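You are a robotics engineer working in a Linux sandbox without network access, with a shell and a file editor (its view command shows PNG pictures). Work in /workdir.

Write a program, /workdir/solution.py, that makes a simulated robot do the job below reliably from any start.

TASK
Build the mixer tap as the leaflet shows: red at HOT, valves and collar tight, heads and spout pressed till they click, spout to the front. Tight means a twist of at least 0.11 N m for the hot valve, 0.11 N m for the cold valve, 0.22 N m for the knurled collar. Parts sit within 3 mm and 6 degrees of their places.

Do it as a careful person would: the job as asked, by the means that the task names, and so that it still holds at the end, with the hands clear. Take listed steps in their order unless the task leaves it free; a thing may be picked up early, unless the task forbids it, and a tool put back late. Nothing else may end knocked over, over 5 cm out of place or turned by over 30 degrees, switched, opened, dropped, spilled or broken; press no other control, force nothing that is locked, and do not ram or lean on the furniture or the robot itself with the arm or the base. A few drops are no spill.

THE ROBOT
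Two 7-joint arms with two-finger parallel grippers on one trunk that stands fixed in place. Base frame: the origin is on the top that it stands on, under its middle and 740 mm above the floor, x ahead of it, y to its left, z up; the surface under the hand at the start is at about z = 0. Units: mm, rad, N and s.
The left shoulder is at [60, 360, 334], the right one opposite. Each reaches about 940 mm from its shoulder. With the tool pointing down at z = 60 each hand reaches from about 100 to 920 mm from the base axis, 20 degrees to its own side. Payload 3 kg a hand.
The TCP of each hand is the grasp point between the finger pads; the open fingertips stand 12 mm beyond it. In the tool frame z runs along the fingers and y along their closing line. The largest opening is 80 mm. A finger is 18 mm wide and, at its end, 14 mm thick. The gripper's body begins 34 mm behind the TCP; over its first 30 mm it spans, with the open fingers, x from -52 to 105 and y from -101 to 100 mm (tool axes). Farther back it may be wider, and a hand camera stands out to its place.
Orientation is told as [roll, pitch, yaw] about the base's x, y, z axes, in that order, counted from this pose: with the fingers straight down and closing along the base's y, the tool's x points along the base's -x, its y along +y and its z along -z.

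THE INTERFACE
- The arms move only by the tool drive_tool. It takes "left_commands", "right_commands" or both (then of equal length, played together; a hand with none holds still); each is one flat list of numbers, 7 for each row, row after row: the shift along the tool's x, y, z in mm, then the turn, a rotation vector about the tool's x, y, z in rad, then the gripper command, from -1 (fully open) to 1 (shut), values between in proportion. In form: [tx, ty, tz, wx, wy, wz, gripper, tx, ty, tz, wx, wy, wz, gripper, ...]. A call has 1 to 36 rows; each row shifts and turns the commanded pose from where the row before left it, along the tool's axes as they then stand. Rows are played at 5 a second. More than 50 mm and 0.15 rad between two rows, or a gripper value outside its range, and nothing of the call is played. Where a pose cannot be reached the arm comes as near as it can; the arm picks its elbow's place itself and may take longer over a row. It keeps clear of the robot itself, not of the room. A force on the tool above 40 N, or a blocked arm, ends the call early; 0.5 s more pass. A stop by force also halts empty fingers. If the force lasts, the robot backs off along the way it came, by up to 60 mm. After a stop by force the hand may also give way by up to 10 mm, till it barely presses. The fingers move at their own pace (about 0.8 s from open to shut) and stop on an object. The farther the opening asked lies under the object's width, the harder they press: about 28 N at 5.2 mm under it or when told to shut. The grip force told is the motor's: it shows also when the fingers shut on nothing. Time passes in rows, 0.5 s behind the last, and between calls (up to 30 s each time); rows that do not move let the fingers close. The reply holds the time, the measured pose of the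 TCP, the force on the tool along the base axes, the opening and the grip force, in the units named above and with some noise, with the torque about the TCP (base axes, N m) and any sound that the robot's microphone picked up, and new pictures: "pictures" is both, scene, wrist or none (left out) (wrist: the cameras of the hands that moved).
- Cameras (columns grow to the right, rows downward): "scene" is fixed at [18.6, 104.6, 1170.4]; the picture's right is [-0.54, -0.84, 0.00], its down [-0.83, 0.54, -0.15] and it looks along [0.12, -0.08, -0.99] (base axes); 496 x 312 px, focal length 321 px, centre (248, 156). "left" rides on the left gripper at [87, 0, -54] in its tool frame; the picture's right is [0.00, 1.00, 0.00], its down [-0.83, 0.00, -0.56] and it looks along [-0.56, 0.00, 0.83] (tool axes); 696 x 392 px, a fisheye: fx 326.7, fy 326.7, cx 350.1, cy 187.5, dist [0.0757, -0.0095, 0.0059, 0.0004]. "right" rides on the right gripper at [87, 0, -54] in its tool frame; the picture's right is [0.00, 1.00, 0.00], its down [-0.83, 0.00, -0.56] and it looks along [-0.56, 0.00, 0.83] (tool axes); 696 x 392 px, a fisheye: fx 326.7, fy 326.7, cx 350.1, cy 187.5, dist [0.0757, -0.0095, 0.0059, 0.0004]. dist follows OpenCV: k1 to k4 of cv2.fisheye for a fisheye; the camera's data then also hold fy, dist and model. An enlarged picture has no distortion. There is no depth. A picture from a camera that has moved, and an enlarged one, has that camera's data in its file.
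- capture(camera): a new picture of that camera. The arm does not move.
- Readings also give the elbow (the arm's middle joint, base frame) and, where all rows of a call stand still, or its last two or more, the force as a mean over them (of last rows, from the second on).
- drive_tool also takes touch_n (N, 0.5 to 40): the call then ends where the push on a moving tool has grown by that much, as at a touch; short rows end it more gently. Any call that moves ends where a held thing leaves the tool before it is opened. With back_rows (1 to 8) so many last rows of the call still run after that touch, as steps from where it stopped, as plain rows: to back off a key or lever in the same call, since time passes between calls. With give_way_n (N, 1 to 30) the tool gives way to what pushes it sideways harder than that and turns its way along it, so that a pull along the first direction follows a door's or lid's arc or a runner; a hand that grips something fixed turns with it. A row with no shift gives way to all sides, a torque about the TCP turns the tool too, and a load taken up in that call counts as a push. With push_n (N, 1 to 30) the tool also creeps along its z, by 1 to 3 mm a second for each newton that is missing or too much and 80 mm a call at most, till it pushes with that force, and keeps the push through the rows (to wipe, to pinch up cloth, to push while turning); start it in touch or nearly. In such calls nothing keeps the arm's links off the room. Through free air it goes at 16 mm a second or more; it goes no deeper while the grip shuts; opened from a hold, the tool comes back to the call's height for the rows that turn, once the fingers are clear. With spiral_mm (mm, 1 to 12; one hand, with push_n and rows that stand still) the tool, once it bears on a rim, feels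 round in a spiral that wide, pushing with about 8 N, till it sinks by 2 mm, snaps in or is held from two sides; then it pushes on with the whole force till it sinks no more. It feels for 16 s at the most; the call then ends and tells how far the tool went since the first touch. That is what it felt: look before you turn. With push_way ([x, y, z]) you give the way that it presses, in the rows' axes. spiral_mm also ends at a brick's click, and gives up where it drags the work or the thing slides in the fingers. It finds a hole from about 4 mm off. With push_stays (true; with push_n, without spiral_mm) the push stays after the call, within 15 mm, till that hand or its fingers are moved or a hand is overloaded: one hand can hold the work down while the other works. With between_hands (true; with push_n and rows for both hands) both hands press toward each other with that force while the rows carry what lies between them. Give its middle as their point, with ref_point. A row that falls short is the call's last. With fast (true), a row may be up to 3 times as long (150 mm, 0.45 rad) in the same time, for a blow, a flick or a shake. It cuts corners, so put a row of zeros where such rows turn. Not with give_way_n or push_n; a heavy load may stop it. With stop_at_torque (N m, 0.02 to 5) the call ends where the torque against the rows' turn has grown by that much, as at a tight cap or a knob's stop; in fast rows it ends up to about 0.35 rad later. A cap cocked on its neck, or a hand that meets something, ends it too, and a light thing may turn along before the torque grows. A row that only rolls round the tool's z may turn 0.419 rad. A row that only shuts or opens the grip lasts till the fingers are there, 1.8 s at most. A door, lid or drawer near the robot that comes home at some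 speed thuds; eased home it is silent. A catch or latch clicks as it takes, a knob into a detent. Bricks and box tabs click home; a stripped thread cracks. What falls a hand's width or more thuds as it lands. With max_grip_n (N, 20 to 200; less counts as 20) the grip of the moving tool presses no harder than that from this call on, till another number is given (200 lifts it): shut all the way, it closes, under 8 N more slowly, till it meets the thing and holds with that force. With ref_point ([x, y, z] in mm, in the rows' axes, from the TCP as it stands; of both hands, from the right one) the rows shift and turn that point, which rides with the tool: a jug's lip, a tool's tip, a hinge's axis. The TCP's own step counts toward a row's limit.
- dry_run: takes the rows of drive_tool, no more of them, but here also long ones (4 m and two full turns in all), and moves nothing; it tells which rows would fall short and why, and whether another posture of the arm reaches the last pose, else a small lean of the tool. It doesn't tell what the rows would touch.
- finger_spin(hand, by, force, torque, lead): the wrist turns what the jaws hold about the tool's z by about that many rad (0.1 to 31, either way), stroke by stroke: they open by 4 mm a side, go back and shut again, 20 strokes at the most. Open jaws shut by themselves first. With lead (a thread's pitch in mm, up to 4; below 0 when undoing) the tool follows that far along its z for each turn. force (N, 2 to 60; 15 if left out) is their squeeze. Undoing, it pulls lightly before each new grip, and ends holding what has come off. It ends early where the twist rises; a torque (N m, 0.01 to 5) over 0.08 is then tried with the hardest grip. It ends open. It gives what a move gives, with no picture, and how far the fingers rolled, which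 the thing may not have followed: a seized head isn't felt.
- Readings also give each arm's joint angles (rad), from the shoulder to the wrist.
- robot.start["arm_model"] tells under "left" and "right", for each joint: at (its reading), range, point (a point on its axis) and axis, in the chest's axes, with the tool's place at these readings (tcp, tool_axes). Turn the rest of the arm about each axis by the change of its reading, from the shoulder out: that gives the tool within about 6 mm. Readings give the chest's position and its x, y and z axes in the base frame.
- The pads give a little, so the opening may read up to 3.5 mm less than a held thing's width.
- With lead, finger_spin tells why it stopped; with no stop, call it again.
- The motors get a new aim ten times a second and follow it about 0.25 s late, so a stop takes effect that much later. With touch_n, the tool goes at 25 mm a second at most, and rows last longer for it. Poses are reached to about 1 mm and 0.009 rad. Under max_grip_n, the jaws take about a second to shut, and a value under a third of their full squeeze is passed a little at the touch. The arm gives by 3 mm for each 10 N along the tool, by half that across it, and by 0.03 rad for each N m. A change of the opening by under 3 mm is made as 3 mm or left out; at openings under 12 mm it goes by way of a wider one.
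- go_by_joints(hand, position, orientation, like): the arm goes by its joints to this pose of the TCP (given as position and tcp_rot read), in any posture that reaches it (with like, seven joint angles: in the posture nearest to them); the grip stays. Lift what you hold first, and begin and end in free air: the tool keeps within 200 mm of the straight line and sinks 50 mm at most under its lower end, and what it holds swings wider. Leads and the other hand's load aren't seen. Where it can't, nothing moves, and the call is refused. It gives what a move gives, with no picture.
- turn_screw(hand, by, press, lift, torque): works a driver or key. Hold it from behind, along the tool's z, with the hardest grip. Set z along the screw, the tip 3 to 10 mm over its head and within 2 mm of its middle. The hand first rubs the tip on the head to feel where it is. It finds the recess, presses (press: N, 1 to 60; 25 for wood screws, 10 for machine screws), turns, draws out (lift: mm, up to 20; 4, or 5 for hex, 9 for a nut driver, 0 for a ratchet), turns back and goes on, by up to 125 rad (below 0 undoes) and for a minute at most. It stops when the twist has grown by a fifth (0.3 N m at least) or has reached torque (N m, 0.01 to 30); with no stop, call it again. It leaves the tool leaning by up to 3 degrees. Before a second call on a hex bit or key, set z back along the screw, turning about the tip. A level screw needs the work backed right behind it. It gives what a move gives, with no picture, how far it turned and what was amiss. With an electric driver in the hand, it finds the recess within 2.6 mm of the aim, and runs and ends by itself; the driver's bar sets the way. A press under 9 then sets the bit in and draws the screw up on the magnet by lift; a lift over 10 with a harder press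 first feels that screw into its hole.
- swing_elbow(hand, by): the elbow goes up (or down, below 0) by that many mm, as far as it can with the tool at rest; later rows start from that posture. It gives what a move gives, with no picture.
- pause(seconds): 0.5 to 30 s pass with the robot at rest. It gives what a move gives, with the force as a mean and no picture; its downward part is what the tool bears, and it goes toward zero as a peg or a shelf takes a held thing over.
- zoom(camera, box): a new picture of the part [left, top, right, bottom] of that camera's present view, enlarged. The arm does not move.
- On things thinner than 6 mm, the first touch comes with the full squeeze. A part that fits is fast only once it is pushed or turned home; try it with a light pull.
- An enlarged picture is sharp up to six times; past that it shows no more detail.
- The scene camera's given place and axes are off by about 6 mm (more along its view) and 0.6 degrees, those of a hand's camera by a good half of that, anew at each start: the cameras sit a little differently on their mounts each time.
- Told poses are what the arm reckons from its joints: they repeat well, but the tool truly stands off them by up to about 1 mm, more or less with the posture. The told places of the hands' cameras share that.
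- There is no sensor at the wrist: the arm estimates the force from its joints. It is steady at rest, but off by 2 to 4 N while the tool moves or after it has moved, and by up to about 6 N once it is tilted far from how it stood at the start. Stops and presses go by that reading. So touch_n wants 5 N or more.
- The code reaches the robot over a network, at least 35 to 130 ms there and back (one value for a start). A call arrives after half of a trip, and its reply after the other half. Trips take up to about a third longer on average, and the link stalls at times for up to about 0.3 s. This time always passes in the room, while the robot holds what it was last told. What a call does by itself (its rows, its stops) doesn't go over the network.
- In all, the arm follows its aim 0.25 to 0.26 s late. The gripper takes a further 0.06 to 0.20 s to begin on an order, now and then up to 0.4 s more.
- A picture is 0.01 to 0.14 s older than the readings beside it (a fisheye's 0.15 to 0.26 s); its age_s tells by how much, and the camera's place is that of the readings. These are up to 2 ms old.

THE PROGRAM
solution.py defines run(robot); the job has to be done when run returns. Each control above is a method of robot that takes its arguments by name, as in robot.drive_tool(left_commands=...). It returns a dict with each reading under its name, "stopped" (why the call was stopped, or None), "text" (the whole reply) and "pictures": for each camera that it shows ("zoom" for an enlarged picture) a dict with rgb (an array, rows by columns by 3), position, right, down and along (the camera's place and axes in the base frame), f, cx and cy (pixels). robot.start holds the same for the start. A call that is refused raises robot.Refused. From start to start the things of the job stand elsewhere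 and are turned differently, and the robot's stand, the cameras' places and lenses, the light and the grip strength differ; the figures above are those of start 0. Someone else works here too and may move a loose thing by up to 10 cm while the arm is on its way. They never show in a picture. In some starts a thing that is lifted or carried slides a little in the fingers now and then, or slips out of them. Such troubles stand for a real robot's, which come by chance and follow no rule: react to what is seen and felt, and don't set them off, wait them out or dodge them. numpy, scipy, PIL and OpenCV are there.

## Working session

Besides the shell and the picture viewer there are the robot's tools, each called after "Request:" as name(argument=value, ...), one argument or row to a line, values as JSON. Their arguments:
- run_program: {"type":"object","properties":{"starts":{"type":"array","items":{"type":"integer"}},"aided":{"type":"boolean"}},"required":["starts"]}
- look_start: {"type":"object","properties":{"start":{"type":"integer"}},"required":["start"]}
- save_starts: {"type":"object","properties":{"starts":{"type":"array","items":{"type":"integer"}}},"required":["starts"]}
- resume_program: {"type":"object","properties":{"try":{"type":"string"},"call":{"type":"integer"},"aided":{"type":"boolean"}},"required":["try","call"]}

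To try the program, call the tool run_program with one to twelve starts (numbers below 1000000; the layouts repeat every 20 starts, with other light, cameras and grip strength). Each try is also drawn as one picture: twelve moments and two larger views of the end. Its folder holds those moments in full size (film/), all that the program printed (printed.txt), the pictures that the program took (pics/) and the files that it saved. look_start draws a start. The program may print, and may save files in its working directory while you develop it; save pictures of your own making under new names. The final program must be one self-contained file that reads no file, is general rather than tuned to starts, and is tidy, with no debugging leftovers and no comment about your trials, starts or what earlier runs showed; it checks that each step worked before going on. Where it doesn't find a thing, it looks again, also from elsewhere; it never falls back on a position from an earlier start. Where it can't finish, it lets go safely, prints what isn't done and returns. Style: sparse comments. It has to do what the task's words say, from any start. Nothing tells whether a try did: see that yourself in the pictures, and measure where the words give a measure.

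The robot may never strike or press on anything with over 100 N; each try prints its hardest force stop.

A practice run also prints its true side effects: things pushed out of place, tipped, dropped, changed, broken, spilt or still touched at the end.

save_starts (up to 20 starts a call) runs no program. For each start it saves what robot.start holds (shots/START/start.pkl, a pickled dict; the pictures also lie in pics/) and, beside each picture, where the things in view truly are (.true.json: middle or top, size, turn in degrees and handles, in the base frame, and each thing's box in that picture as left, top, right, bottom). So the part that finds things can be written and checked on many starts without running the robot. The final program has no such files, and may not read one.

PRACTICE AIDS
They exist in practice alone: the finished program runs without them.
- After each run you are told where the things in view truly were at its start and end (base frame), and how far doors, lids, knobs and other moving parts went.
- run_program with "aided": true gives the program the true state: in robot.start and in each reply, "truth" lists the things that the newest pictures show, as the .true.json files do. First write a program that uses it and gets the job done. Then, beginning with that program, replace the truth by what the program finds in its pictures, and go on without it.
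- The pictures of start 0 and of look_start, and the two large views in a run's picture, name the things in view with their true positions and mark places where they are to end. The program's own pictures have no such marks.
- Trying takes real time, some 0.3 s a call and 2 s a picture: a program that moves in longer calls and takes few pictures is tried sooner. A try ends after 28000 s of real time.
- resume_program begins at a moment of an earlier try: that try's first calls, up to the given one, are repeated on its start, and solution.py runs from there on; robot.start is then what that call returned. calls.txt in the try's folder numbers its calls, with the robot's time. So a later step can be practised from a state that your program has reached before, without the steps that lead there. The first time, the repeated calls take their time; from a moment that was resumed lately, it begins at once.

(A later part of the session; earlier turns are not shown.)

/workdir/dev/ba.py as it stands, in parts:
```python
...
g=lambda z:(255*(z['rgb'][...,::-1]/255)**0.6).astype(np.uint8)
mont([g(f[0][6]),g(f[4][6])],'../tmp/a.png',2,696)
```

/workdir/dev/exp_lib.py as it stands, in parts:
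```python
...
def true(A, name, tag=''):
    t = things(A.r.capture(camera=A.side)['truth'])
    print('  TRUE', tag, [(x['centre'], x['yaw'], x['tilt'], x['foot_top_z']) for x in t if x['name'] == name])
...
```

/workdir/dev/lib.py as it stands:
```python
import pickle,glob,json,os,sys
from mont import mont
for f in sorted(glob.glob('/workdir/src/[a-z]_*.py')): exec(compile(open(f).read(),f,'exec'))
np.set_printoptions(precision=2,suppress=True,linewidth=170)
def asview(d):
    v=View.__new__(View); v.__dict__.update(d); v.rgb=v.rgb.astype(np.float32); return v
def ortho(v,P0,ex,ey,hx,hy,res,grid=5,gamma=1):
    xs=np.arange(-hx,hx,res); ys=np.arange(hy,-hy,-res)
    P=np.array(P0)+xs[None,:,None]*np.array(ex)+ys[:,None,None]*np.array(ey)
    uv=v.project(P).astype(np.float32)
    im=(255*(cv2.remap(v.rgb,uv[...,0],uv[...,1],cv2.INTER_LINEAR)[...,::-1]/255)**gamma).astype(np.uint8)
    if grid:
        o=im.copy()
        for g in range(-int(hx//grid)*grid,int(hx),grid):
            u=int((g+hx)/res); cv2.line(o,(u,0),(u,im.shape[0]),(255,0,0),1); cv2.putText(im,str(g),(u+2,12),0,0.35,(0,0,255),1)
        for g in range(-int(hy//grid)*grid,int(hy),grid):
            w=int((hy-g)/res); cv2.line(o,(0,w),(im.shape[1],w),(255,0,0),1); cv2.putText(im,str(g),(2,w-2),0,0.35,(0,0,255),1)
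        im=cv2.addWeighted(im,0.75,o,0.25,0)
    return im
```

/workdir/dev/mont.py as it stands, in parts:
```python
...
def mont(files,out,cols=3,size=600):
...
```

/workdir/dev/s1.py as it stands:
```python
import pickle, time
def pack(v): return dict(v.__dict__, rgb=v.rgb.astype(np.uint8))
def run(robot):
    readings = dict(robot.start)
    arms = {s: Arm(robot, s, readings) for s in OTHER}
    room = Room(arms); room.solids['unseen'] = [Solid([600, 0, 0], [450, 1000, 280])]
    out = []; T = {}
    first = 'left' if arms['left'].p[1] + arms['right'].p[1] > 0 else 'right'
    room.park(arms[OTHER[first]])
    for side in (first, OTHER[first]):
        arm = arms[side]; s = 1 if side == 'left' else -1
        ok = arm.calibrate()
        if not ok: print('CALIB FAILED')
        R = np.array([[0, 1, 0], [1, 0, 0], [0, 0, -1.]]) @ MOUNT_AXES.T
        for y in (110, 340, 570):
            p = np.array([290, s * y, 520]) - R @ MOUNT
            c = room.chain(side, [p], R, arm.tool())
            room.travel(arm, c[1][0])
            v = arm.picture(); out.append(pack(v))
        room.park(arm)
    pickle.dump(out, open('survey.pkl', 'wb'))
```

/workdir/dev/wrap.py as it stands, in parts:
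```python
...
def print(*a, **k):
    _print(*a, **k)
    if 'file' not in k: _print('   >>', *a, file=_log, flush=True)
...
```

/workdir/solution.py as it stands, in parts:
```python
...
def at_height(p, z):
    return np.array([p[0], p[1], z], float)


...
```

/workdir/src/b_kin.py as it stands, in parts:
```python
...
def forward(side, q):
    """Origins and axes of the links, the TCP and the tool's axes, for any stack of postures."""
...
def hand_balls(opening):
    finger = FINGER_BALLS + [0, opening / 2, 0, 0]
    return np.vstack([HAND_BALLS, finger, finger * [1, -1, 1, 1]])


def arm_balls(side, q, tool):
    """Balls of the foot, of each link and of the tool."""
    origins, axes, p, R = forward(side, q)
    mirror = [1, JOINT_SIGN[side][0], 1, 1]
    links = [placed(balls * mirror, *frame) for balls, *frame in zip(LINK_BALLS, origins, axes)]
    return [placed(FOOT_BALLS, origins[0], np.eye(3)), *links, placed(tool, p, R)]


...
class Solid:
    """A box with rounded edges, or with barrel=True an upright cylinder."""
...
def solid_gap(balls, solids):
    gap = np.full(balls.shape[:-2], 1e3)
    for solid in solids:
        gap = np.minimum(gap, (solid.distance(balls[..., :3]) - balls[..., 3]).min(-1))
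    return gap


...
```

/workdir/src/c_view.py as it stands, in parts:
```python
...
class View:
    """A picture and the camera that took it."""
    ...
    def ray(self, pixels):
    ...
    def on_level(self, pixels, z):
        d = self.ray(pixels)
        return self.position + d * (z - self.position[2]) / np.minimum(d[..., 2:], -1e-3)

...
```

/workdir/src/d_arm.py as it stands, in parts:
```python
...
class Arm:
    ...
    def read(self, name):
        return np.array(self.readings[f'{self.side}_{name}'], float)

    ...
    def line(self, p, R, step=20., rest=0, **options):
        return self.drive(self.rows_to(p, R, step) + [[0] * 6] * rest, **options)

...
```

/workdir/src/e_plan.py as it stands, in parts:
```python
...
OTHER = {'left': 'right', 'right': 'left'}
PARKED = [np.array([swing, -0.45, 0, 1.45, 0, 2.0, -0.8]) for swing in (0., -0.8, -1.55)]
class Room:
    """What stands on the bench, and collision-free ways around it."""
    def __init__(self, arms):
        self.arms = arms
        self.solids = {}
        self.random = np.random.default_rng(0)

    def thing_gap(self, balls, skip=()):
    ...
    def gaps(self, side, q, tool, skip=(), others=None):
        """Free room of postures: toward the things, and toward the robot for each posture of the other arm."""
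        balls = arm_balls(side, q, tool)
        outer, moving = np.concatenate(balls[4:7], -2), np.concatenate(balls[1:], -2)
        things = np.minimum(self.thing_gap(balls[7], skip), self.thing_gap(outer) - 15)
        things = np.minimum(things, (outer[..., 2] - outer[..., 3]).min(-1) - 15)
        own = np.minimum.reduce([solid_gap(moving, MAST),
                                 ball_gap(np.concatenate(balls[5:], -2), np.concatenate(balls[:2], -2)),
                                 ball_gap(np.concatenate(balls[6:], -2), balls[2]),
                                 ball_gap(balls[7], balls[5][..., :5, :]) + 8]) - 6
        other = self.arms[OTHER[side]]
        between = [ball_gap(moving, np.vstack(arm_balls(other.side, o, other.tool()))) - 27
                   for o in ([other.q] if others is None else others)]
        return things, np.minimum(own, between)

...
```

```bash
cd /workdir && ls shots/19 shots/19/pics; cat dev/mont.py; python3 - <<'E'
import pickle,numpy as np
for i in range(20):
    s=pickle.load(open(f'shots/{i}/start.pkl','rb'))
    c=s['pictures']['scene']
    print(i,np.round(c['position']),np.round(c['along'],2),round(c['f']), s['left_position'],s['right_position'])
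E
python3 dev/mont.py tmp/scenes.png 4 496 $(for i in $(seq 0 19); do ls shots/$i/pics/*scene.png; done)
```

```text
shots/19:
pics
start.pkl

shots/19/pics:
000_left.json
000_left.png
000_left.true.json
000_right.json
000_right.png
000_right.true.json
000_scene.json
000_scene.png
000_scene.true.json
import sys,cv2,numpy as np,glob,os
def mont(files,out,cols=3,size=600):
    ims=[]
    for f in files:
        a=cv2.imread(f) if isinstance(f,str) else f
        k=size/max(a.shape[:2]); a=cv2.resize(a,None,fx=k,fy=k,interpolation=cv2.INTER_AREA if k<1 else cv2.INTER_CUBIC)
        if isinstance(f,str): cv2.putText(a,os.path.basename(f)[:-4],(4,16),0,0.55,(0,255,255),1)
        ims.append(a)
    H=max(a.shape[0] for a in ims); W=max(a.shape[1] for a in ims)
    m=np.zeros((H*((len(ims)+cols-1)//cols),W*cols,3),np.uint8)
    for i,a in enumerate(ims): m[i//cols*H:i//cols*H+a.shape[0],i%cols*W:i%cols*W+a.shape[1]]=a
    cv2.imwrite(out,m)
if __name__=='__main__': mont(sys.argv[4:],sys.argv[1],int(sys.argv[2]),int(sys.argv[3]))
0 [  19.  105. 1170.] [ 0.12 -0.08 -0.99] 321 [655.4, 210.8, 390.2] [531.1, -388.3, 366.4]
1 [ 25. 948. 866.] [ 0.25 -0.61 -0.75] 302 [460.2, 457.3, 391.8] [602.7, -10.6, 389.1]
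2 [-97.  -4. 885.] [ 0.42 -0.03 -0.91] 250 [482.1, 50.1, 361.8] [448.8, -527.0, 400.2]
3 [-661. -530.  873.] [ 0.61  0.59 -0.53] 429 [459.2, 490.3, 359.5] [592.0, 27.6, 424.2]
4 [-151. -302.  980.] [ 0.37  0.46 -0.81] 289 [631.3, 275.0, 426.2] [469.4, -281.5, 429.5]
5 [  -9. -117. 1136.] [ 0.23  0.15 -0.96] 397 [474.5, 273.3, 388.3] [554.6, -225.5, 328.1]
6 [-106.   23.  882.] [ 0.34  0.15 -0.93] 196 [541.5, 413.2, 387.2] [614.5, -198.8, 393.6]
7 [ -21.   80. 1092.] [ 0.19 -0.02 -0.98] 344 [514.8, 197.7, 388.9] [497.0, -222.8, 323.0]
8 [-212. -916. 1138.] [ 0.36  0.45 -0.82] 429 [483.6, -41.7, 418.4] [365.4, -566.5, 430.5]
9 [-198. -237.  889.] [ 0.51  0.37 -0.77] 267 [460.5, 504.0, 423.3] [537.1, 24.4, 394.4]
10 [-270.  278.  799.] [ 0.58 -0.36 -0.73] 347 [549.6, -107.1, 336.4] [347.9, -421.0, 324.3]
11 [291. 861. 663.] [ 0.  -0.8 -0.6] 346 [528.2, 114.9, 324.3] [499.6, -321.3, 330.8]
12 [-100.   63. 1038.] [ 0.39 -0.02 -0.92] 250 [665.6, 201.3, 392.1] [533.4, -248.2, 379.2]
13 [-110.  977. 1097.] [ 0.24 -0.55 -0.8 ] 429 [394.0, 544.1, 392.6] [561.7, 96.2, 322.3]
14 [ 52. 913. 739.] [ 0.3  -0.71 -0.64] 314 [485.6, 495.2, 379.4] [480.7, 65.6, 430.1]
15 [ 113. -678.  741.] [ 0.18  0.73 -0.65] 387 [571.0, 121.4, 429.8] [523.0, -266.8, 330.0]
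16 [ -71. -105. 1169.] [ 0.25  0.06 -0.97] 336 [549.8, 172.4, 364.9] [636.7, -268.0, 321.0]
17 [-298.  327.  993.] [ 0.44 -0.38 -0.81] 294 [553.0, 76.4, 330.4] [475.5, -422.1, 338.4]
18 [231. 565. 677.] [ 0.07 -0.77 -0.63] 338 [519.5, -32.4, 412.2] [390.2, -410.0, 383.0]
19 [-129. 1836. 1339.] [ 0.15 -0.84 -0.53] 429 [485.0, 7.7, 427.7] [485.8, -445.7, 346.0]
```

View /workdir/tmp/scenes.png

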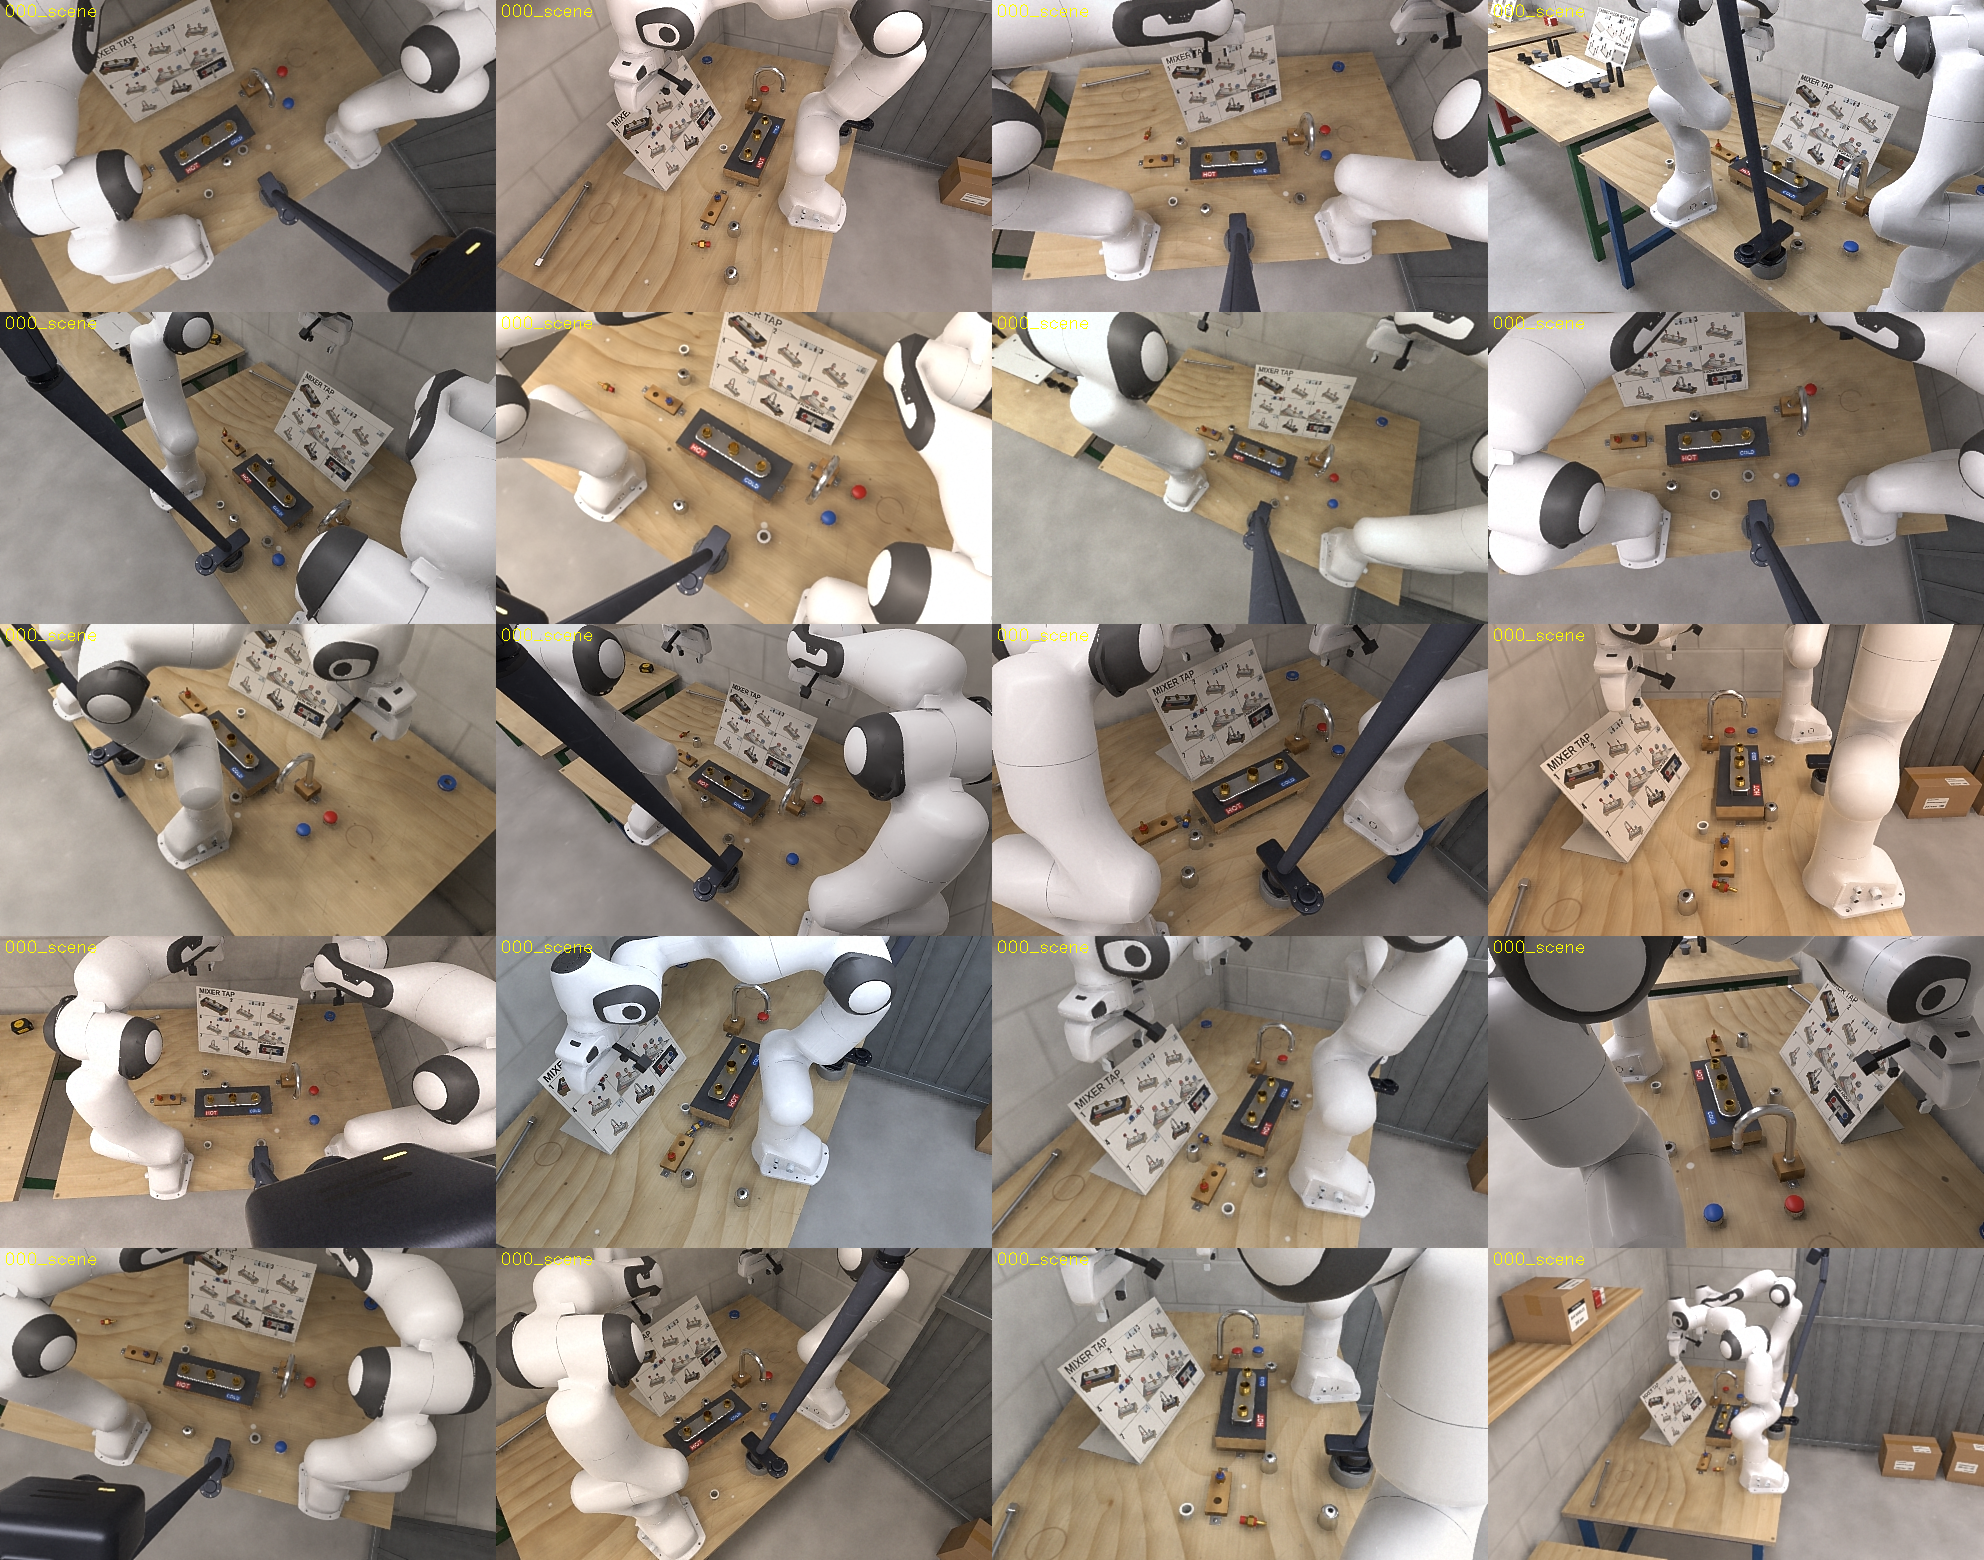

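```bash
cd /workdir/dev && python3 - <<'E'
from lib import *
s=pickle.load(open('../shots/19/start.pkl','rb'))
c=s['pictures']['scene']
v=View(c,np.array(c['position']),np.stack([c['right'],c['down'],c['along']],1))
im=cv2.resize(c['rgb'][...,::-1],None,fx=3,fy=3,interpolation=cv2.INTER_CUBIC)
for u in range(0,496,20): cv2.putText(im,str(u),(u*3,10),0,0.35,(0,0,255),1); cv2.line(im,(u*3,0),(u*3,20),(0,0,255),1)
for u in range(0,312,20): cv2.putText(im,str(u),(0,u*3),0,0.35,(0,0,255),1); cv2.line(im,(0,u*3),(20,u*3),(0,0,255),1)
cv2.imwrite('../tmp/a.png',im)
print(open('../shots/19/pics/000_scene.true.json').read()[:3000])
E
ls /workdir/runs/011_start0 /workdir/runs/011_start0/film
```

```text
{"time_s": 0.0, "things": [{"name": "valve shroud", "centre": [185.0, 260.0, 22.0], "size": [41.0, 39.0, 43.0], "yaw": 35.0, "tilt": 0, "foot_top_z": [0.0, 43.0], "box": [239, 206, 249, 218]}, {"name": "valve shroud", "centre": [167.0, -41.0, 22.0], "size": [41.0, 39.0, 43.0], "yaw": -151.0, "tilt": 0, "foot_top_z": [0.0, 43.0]}, {"name": "spout bush", "centre": [115.0, 176.0, 13.0], "size": [31.0, 31.0, 25.0], "yaw": 140.0, "tilt": 0, "foot_top_z": [0.0, 25.0]}, {"name": "hot valve", "centre": [233.0, 332.0, 11.0], "size": [25.0, 22.0, 58.0], "yaw": -76.0, "tilt": 90, "foot_top_z": [0.0, 22.0], "box": [225, 219, 237, 224]}, {"name": "hot tap head", "centre": [347.0, -390.0, 16.0], "size": [42.0, 42.0, 32.0], "yaw": -51.0, "tilt": 0, "foot_top_z": [0.0, 33.0], "box": [234, 138, 241, 146]}, {"name": "cold valve", "centre": [315.0, 263.0, 33.0], "size": [25.0, 22.0, 58.0], "yaw": -90.0, "tilt": 0, "foot_top_z": [4.0, 62.0], "box": [215, 201, 220, 211]}, {"name": "cold tap head", "centre": [246.0, -321.0, 16.0], "size": [42.0, 42.0, 32.0], "yaw": -58.0, "tilt": 0, "foot_top_z": [0.0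, 33.0], "box": [249, 146, 256, 153]}, {"name": "knurled collar", "centre": [208.0, -252.0, 10.0], "size": [44.0, 41.0, 20.0], "yaw": -87.0, "tilt": 0, "foot_top_z": [0.0, 20.0], "box": [253, 153, 260, 160]}, {"name": "swan neck spout", "centre": [317.0, -250.0, 115.0], "size": [28.0, 146.0, 225.0], "yaw": -90.0, "tilt": 2, "foot_top_z": [-1.0, 230.0], "box": [225, 122, 251, 151]}, {"name": "leaflet", "centre": [562.0, -32.0, 133.0], "size": [420.0, 193.0, 265.0], "yaw": -101.0, "tilt": 0, "foot_top_z": [0.0, 265.0], "box": [151, 113, 218, 199]}, {"name": "thread tape reel", "centre": [740.0, -510.0, 8.0], "size": [54.0, 54.0, 16.0], "yaw": -90.0, "tilt": 0, "foot_top_z": [0.0, 16.0]}]}
/workdir/runs/011_start0:
calls.txt
film
film.png
log.txt
pics
printed.txt
solution.py
views
views.pkl

/workdir/runs/011_start0/film:
00_0s.png
01_0s.png
02_0s.png
03_0s.png
04_0s.png
05_0s.png
06_3s.png
07_3s.png
08_3s.png
09_3s.png
10_3s.png
11_3s.png
```

View /workdir/tmp/a.png

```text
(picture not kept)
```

```bash
cd /workdir/dev && python3 - <<'E'
from lib import *
s=pickle.load(open('../shots/19/start.pkl','rb'))
c=s['pictures']['scene']
v=View(c,np.array(c['position']),np.stack([c['right'],c['down'],c['along']],1))
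P=lambda u,w:np.array([u,w])/3-0.5
for n,uv in dict(farleft=(220,792),nearleft=(862,882),farright=(535,350),nearright=(928,379)).items(): print(n,v.on_level(P(*uv),0))
for z in (700,720,740,760,780,800): print(z,[v.on_level(P(*uv),z) for uv in ((464,122),(0,505),(0,322),(80,277))])
# lower edge
for z in (720,740,760): print(z,[v.on_level(P(*uv),z) for uv in ((465,134),(0,530))])
E
cat ../runs/011_start0/log.txt
```

```text
farleft [820.8  693.82   0.  ]
nearleft [-81.17 693.02   0.  ]
farright [ 814.05 -704.78    0.  ]
nearright [ -87.96 -720.58    0.  ]
700 [array([ 697.39, -160.35,  700.  ]), array([ 697.97, 1004.65,  700.  ]), array([948.73, 662.81, 700.  ]), array([936.22, 529.98, 700.  ])]
720 [array([671.52, -97.85, 720.  ]), array([ 672.08, 1030.67,  720.  ]), array([914.98, 699.53, 720.  ]), array([902.86, 570.86, 720.  ])]
740 [array([645.64, -35.36, 740.  ]), array([ 646.18, 1056.69,  740.  ]), array([881.24, 736.25, 740.  ]), array([869.51, 611.75, 740.  ])]
760 [array([619.76,  27.13, 760.  ]), array([ 620.29, 1082.7 ,  760.  ]), array([847.49, 772.98, 760.  ]), array([836.16, 652.63, 760.  ])]
780 [array([593.89,  89.63, 780.  ]), array([ 594.39, 1108.72,  780.  ]), array([813.75, 809.7 , 780.  ]), array([802.8 , 693.51, 780.  ])]
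800 [array([568.01, 152.12, 800.  ]), array([ 568.5 , 1134.74,  800.  ]), array([780.  , 846.42, 800.  ]), array([769.45, 734.39, 800.  ])]
720 [array([647.65, -38.63, 720.  ]), array([ 646.9 , 1064.99,  720.  ])]
740 [array([622.54,  21.95, 740.  ]), array([ 621.82, 1089.9 ,  740.  ])]
760 [array([597.44,  82.53, 760.  ]), array([ 596.74, 1114.81,  760.  ])]
1 jump<travel<park go_by l  1.3 [632.3, 239.2, 453.1] [0.012, -0.012, -0.143] F [0.1, 0.5, -0.6] Tz -0.02 w 80.0 q [ 0.15  0.06  0.07  1.68 -0.02  1.39  0.08] the left wrist leant on something, up to 32 N stopped (left hand): the arm was blocked (hand on something outside); the commanded pose is now the measured one
2 rest<jump<travel pause    the left wrist leant on something, up to 11 N
   # cpu 0.46
```

```bash
cd /workdir/dev && python3 - <<'E'
from lib import *
s=pickle.load(open('../shots/19/start.pkl','rb'))
c=s['pictures']['scene']
v=View(c,np.array(c['position']),np.stack([c['right'],c['down'],c['along']],1))
P=lambda u,w:np.array([u,w])/3-0.5
for uv in ((538,10),(541,140),(548,330)):
    d=v.ray(P(*uv)); print(v.position+d*(830-v.position[0])/d[0])
print(v.on_level(P(1000,600),-740),v.on_level(P(1150,610),-740))
# parked postures extents
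for q in PARKED:
    for side in OTHER:
        b=np.vstack(arm_balls(side,q,hand_balls(80))); print(side,q[0],forward(side,q)[2],(b[:,:3]-b[:,3:]).min(0),(b[:,:3]+b[:,3:]).max(0))
for i in range(20):
    s=pickle.load(open(f'../shots/{i}/start.pkl','rb'))
    o=[]
    for side in OTHER:
        b=np.vstack(arm_balls(side,s[side+'_joint angles'],hand_balls(80)))
        o.append(solid_gap(b,[Solid([750,0,1000],[200,1500,260])]))
    print(i,np.round(o))
E
```

```text
[ 830.   -968.42  700.27]
[ 830.   -915.56  426.57]
[ 830.   -849.55  -19.16]
[-320.31 -924.03 -740.  ] [-704.38 -949.59 -740.  ]
left 0.0 [391.72 360.   738.81] [-105.  225.  -41.] [ 468.43  495.   1029.36]
right 0.0 [ 391.72 -360.    738.81] [-105. -495.  -41.] [ 468.43 -225.   1029.36]
left -0.8 [291.11 597.96 738.81] [-105.    218.56  -41.  ] [ 342.25  695.28 1029.36]
right -0.8 [ 291.11 -597.96  738.81] [-105.   -695.28  -41.  ] [ 342.25 -218.56 1029.36]
left -1.55 [ 66.9  691.65 738.81] [-105.    206.33  -41.  ] [ 198.46  769.52 1029.36]
right -1.55 [  66.9  -691.65  738.81] [-105.   -769.52  -41.  ] [ 198.46 -206.33 1029.36]
0 [56. 82.]
1 [89. 59.]
2 [101.  91.]
3 [115.  23.]
4 [21. 56.]
5 [ 82. 119.]
6 [61. 54.]
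7 [ 64. 132.]
8 [ 54. 147.]
9 [67. 53.]
10 [111. 216.]
11 [124. 124.]
12 [55. 69.]
13 [138. 125.]
14 [84. 47.]
15 [ 17. 119.]
16 [ 82. 126.]
17 [116. 125.]
18 [ 41. 148.]
19 [ 45. 114.]
```

```bash
cd /workdir && python3 - <<'E'
import re
p='src/e_plan.py'; s=open(p).read()
s=s.replace("outer, moving = np.concatenate(balls[4:7], -2)","outer, moving = np.concatenate(balls[3:7], -2)")
s=s.replace("""        self.solids = {}
        self.random = np.random.default_rng(0)
""","""        self.solids = {'unseen': [Solid([600, 0, 0], [450, 1000, 280])]}
        self.set_walls(np.array([225., 200., 0.]))
        self.random = np.random.default_rng(0)

    def set_walls(self, tap):
        \"\"\"The back wall, its shelf and the side wall, which stand fixed around the tap.\"\"\"
        self.solids['walls'] = [Solid(at_height(tap, 0) + centre, half) for centre, half in (
            ([745, 0, 500], [200, 2000, 1500]), ([520, 0, 1240], [200, 2000, 500]), ([0, -1090, 500], [2000, 200, 1500]))]
""")
open(p,'w').write(s)
p='dev/s1.py'; s=open(p).read()
s=s.replace("room = Room(arms); room.solids['unseen'] = [Solid([600, 0, 0], [450, 1000, 280])]","room = Room(arms)")
s=s.replace("for y in (110, 340, 570):","for y in (110, 330, 540):")
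open(p,'w').write(s)
E
cat src/[a-e]_*.py dev/s1.py dev/wrap.py > solution.py; python3 -c "import solution"; rm -f log.txt
```

```text
(no output)
```

Request:
run_program(
  starts=[0,1],
  aided=true,
)

```text
start 0: the program ran to its end; ended at 33 s after 33 calls; force stops 0; side effects: none; picture: runs/012_start0/film.png
truly, at the start (base frame, mm): valve shroud middle [186.0, 77.0, 22.0], turned -69.0 degrees; spout bush middle [124.0, 192.0, 13.0], turned 69.0 degrees; hot valve middle [384.0, 489.0, 11.0], turned -19.0 degrees; hot tap head middle [366.0, -278.0, 16.0], turned 123.0 degrees; cold valve middle [315.0, 363.0, 33.0], turned -90.0 degrees; cold tap head middle [250.0, -230.0, 16.0], turned 176.0 degrees; knurled collar middle [193.0, 6.0, 10.0], turned -77.0 degrees; swan neck spout middle [317.0, -150.0, 115.0], turned -90.0 degrees; leaflet middle [578.0, 74.0, 133.0], turned -93.0 degrees; thread tape reel middle [740.0, -410.0, 8.0], turned -90.0 degrees
truly, at the end (base frame, mm): valve shroud middle [186.0, 77.0, 22.0], turned -69.0 degrees; valve shroud middle [210.0, 495.0, 22.0], turned -96.0 degrees; spout bush middle [124.0, 192.0, 13.0], turned 69.0 degrees; hot valve middle [384.0, 489.0, 11.0], turned -19.0 degrees; hot tap head middle [366.0, -278.0, 16.0], turned 123.0 degrees; cold valve middle [315.0, 363.0, 33.0], turned -90.0 degrees; cold tap head middle [250.0, -230.0, 16.0], turned 176.0 degrees; knurled collar middle [193.0, 6.0, 10.0], turned -77.0 degrees; swan neck spout middle [317.0, -150.0, 115.0], turned -90.0 degrees

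start 1: the program ran to its end; ended at 41 s after 34 calls; force stops 0; side effects: none; picture: runs/012_start1/film.png
truly, at the start (base frame, mm): valve shroud middle [223.0, 540.0, 22.0], turned -171.0 degrees; valve shroud middle [175.0, 674.0, 22.0], turned 5.0 degrees; spout bush middle [394.0, 243.0, 13.0], turned -30.0 degrees; hot valve middle [299.0, 621.0, 11.0], turned 109.0 degrees; hot tap head middle [369.0, -164.0, 16.0], turned -91.0 degrees; cold valve middle [315.0, 463.0, 33.0], turned -90.0 degrees; knurled collar middle [95.0, 51.0, 10.0], turned -73.0 degrees; swan neck spout middle [317.0, -50.0, 115.0], turned -90.0 degrees; leaflet middle [588.0, 275.0, 133.0], turned -93.0 degrees
truly, at the end (base frame, mm): valve shroud middle [223.0, 540.0, 22.0], turned -171.0 degrees; valve shroud middle [175.0, 674.0, 22.0], turned 5.0 degrees; spout bush middle [394.0, 243.0, 13.0], turned -30.0 degrees; hot valve middle [299.0, 621.0, 11.0], turned 109.0 degrees; hot tap head middle [369.0, -164.0, 16.0], turned -91.0 degrees; cold valve middle [315.0, 463.0, 33.0], turned -90.0 degrees; cold tap head middle [143.0, -167.0, 16.0], turned 18.0 degrees; knurled collar middle [95.0, 51.0, 10.0], turned -73.0 degrees; swan neck spout middle [317.0, -50.0, 115.0], turned -90.0 degrees
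```

```bash
cd /workdir && cut -c1-230 runs/012_start1/log.txt; cd dev; python3 - <<'E'
from lib import *
vs=pickle.load(open('../runs/012_start1/survey.pkl','rb'))
mont([v['rgb'][...,::-1] for v in vs],'../tmp/a.png',2,900)
E
```

```text
1 jump<travel<park go_by r  2.4 [204.9, -49.0, 360.5] [0.745, 0.548, 1.684] F [-2.5, 4.1, 0.0] Tz 0.38 w 80.2 q [ 0.99 -0.1  -0.03  2.14  0.27  1.95 -0.52]
2 jump<travel<park go_by r  4.4 [334.0, -212.1, 636.6] [0.44, -0.07, 0.691] F [-1.2, 1.5, -1.3] Tz -0.05 w 80.2 q [ 0.3  -0.58 -0.07  1.87  0.42  1.96 -0.33]
3 jump<travel<park go_by r  7.5 [140.1, -316.0, 843.0] [0.368, -0.741, -0.094] F [0.9, -0.6, 0.6] Tz -0.05 w 80.2 q [-1.13 -0.95 -0.21  1.52  1.    2.36 -0.49]
4 jump<travel<park go_by r  9.2 [247.1, -406.6, 794.8] [0.197, -0.447, 0.279] F [-1.0, 2.2, 1.0] Tz -0.16 w 80.2 q [-0.51 -0.7  -0.12  1.49  0.48  2.17 -0.62]
5 jump<travel<park go_by r  10.8 [391.8, -359.6, 738.5] [-0.101, -0.098, 0.808] F [-2.0, 1.2, -0.6] Tz 0.0 w 80.2 q [ 0.01 -0.45 -0.    1.45 -0.    2.   -0.8 ]
6 set_opening<calibrate drive l  11.8 [460.3, 457.2, 391.8] [0.0, 0.0, 0.0] F [0.1, 0.1, 0.3] Tz -0.04 w 80.2 q [-0.2  -0.46 -0.04  2.38 -0.02  1.22 -0.22]
7 calibrate zoom l 
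8 calibrate zoom l 
9 jump<travel go_by l  14.1 [331.4, 109.8, 427.1] [0.0, 0.595, -0.002] F [1.7, 0.0, 0.9] Tz 0.04 w 80.2 q [ 0.54 -0.28  0.02  2.11  0.31  1.82  0.55]
11 picture captu l 
12 jump<travel go_by l  16.8 [331.6, 330.1, 426.8] [-0.003, 0.597, 0.0] F [0.5, 0.0, 2.0] Tz 0.07 w 80.2 q [ 0.   -0.49  0.05  2.28  0.06  1.95  0.05]
14 picture captu l 
15 jump<travel go_by l  20.1 [331.4, 539.8, 427.1] [-0.002, 0.597, -0.002] F [1.0, 0.0, -0.9] Tz 0.05 w 80.2 q [-0.05 -0.4  -0.31  2.19 -0.3   1.9  -0.32]
17 picture captu l 
18 jump<travel<park go_by l  22.2 [321.5, 537.6, 507.9] [0.042, 0.419, 0.019] F [0.8, -1.6, 0.1] Tz -0.03 w 80.2 q [-0.06 -0.53 -0.28  2.08 -0.3   1.96 -0.32]
19 jump<travel<park go_by l  24.8 [391.2, 360.2, 738.7] [0.103, -0.103, -0.806] F [0.9, -1.1, 0.6] Tz 0.07 w 80.2 q [ 0.01 -0.45 -0.01  1.45 -0.    2.   -0.8 ]
20 set_opening<calibrate drive r  25.8 [391.7, -360.0, 738.5] [-0.099, -0.101, 0.805] F [-1.1, 3.6, -1.0] Tz 0.06 w 80.2 q [ 0.   -0.45 -0.    1.45  0.    2.   -0.8 ]
21 calibrate zoom r 
22 calibrate zoom r 
23 jump<travel go_by r  28.7 [324.1, -114.9, 507.5] [0.12, 0.454, 0.059] F [-0.7, 0.4, 0.5] Tz 0.11 w 80.2 q [ 0.56 -0.41 -0.01  2.03  0.33  1.86  0.56]
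24 jump<travel go_by r  29.6 [331.7, -110.0, 427.0] [-0.002, 0.595, -0.002] F [-1.8, 0.5, 0.0] Tz 0.17 w 80.2 q [ 0.55 -0.28  0.    2.11  0.31  1.82  0.56]
26 picture captu r 
27 jump<travel go_by r  32.4 [331.4, -330.1, 427.1] [0.004, 0.595, 0.002] F [-1.6, 1.0, -0.2] Tz -0.05 w 80.2 q [ 0.   -0.49  0.06  2.28  0.06  1.94  0.05]
29 picture captu r 
30 jump<travel go_by r  35.8 [331.7, -539.8, 426.7] [0.004, 0.595, 0.003] F [-1.9, 0.7, -0.6] Tz 0.13 w 80.2 q [-0.05 -0.4  -0.31  2.19 -0.3   1.9  -0.32]
32 picture captu r 
33 jump<travel<park go_by r  38.1 [321.9, -536.8, 507.4] [-0.04, 0.419, -0.019] F [-2.1, 0.8, 0.5] Tz -0.13 w 80.2 q [-0.06 -0.53 -0.28  2.08 -0.3   1.96 -0.32]
34 jump<travel<park go_by r  40.7 [391.3, -360.1, 739.3] [-0.101, -0.1, 0.805] F [1.1, 1.9, -0.5] Tz -0.08 w 80.2 q [ 0.01 -0.45 -0.01  1.45 -0.    2.   -0.8 ]
   # cpu 1.04
```

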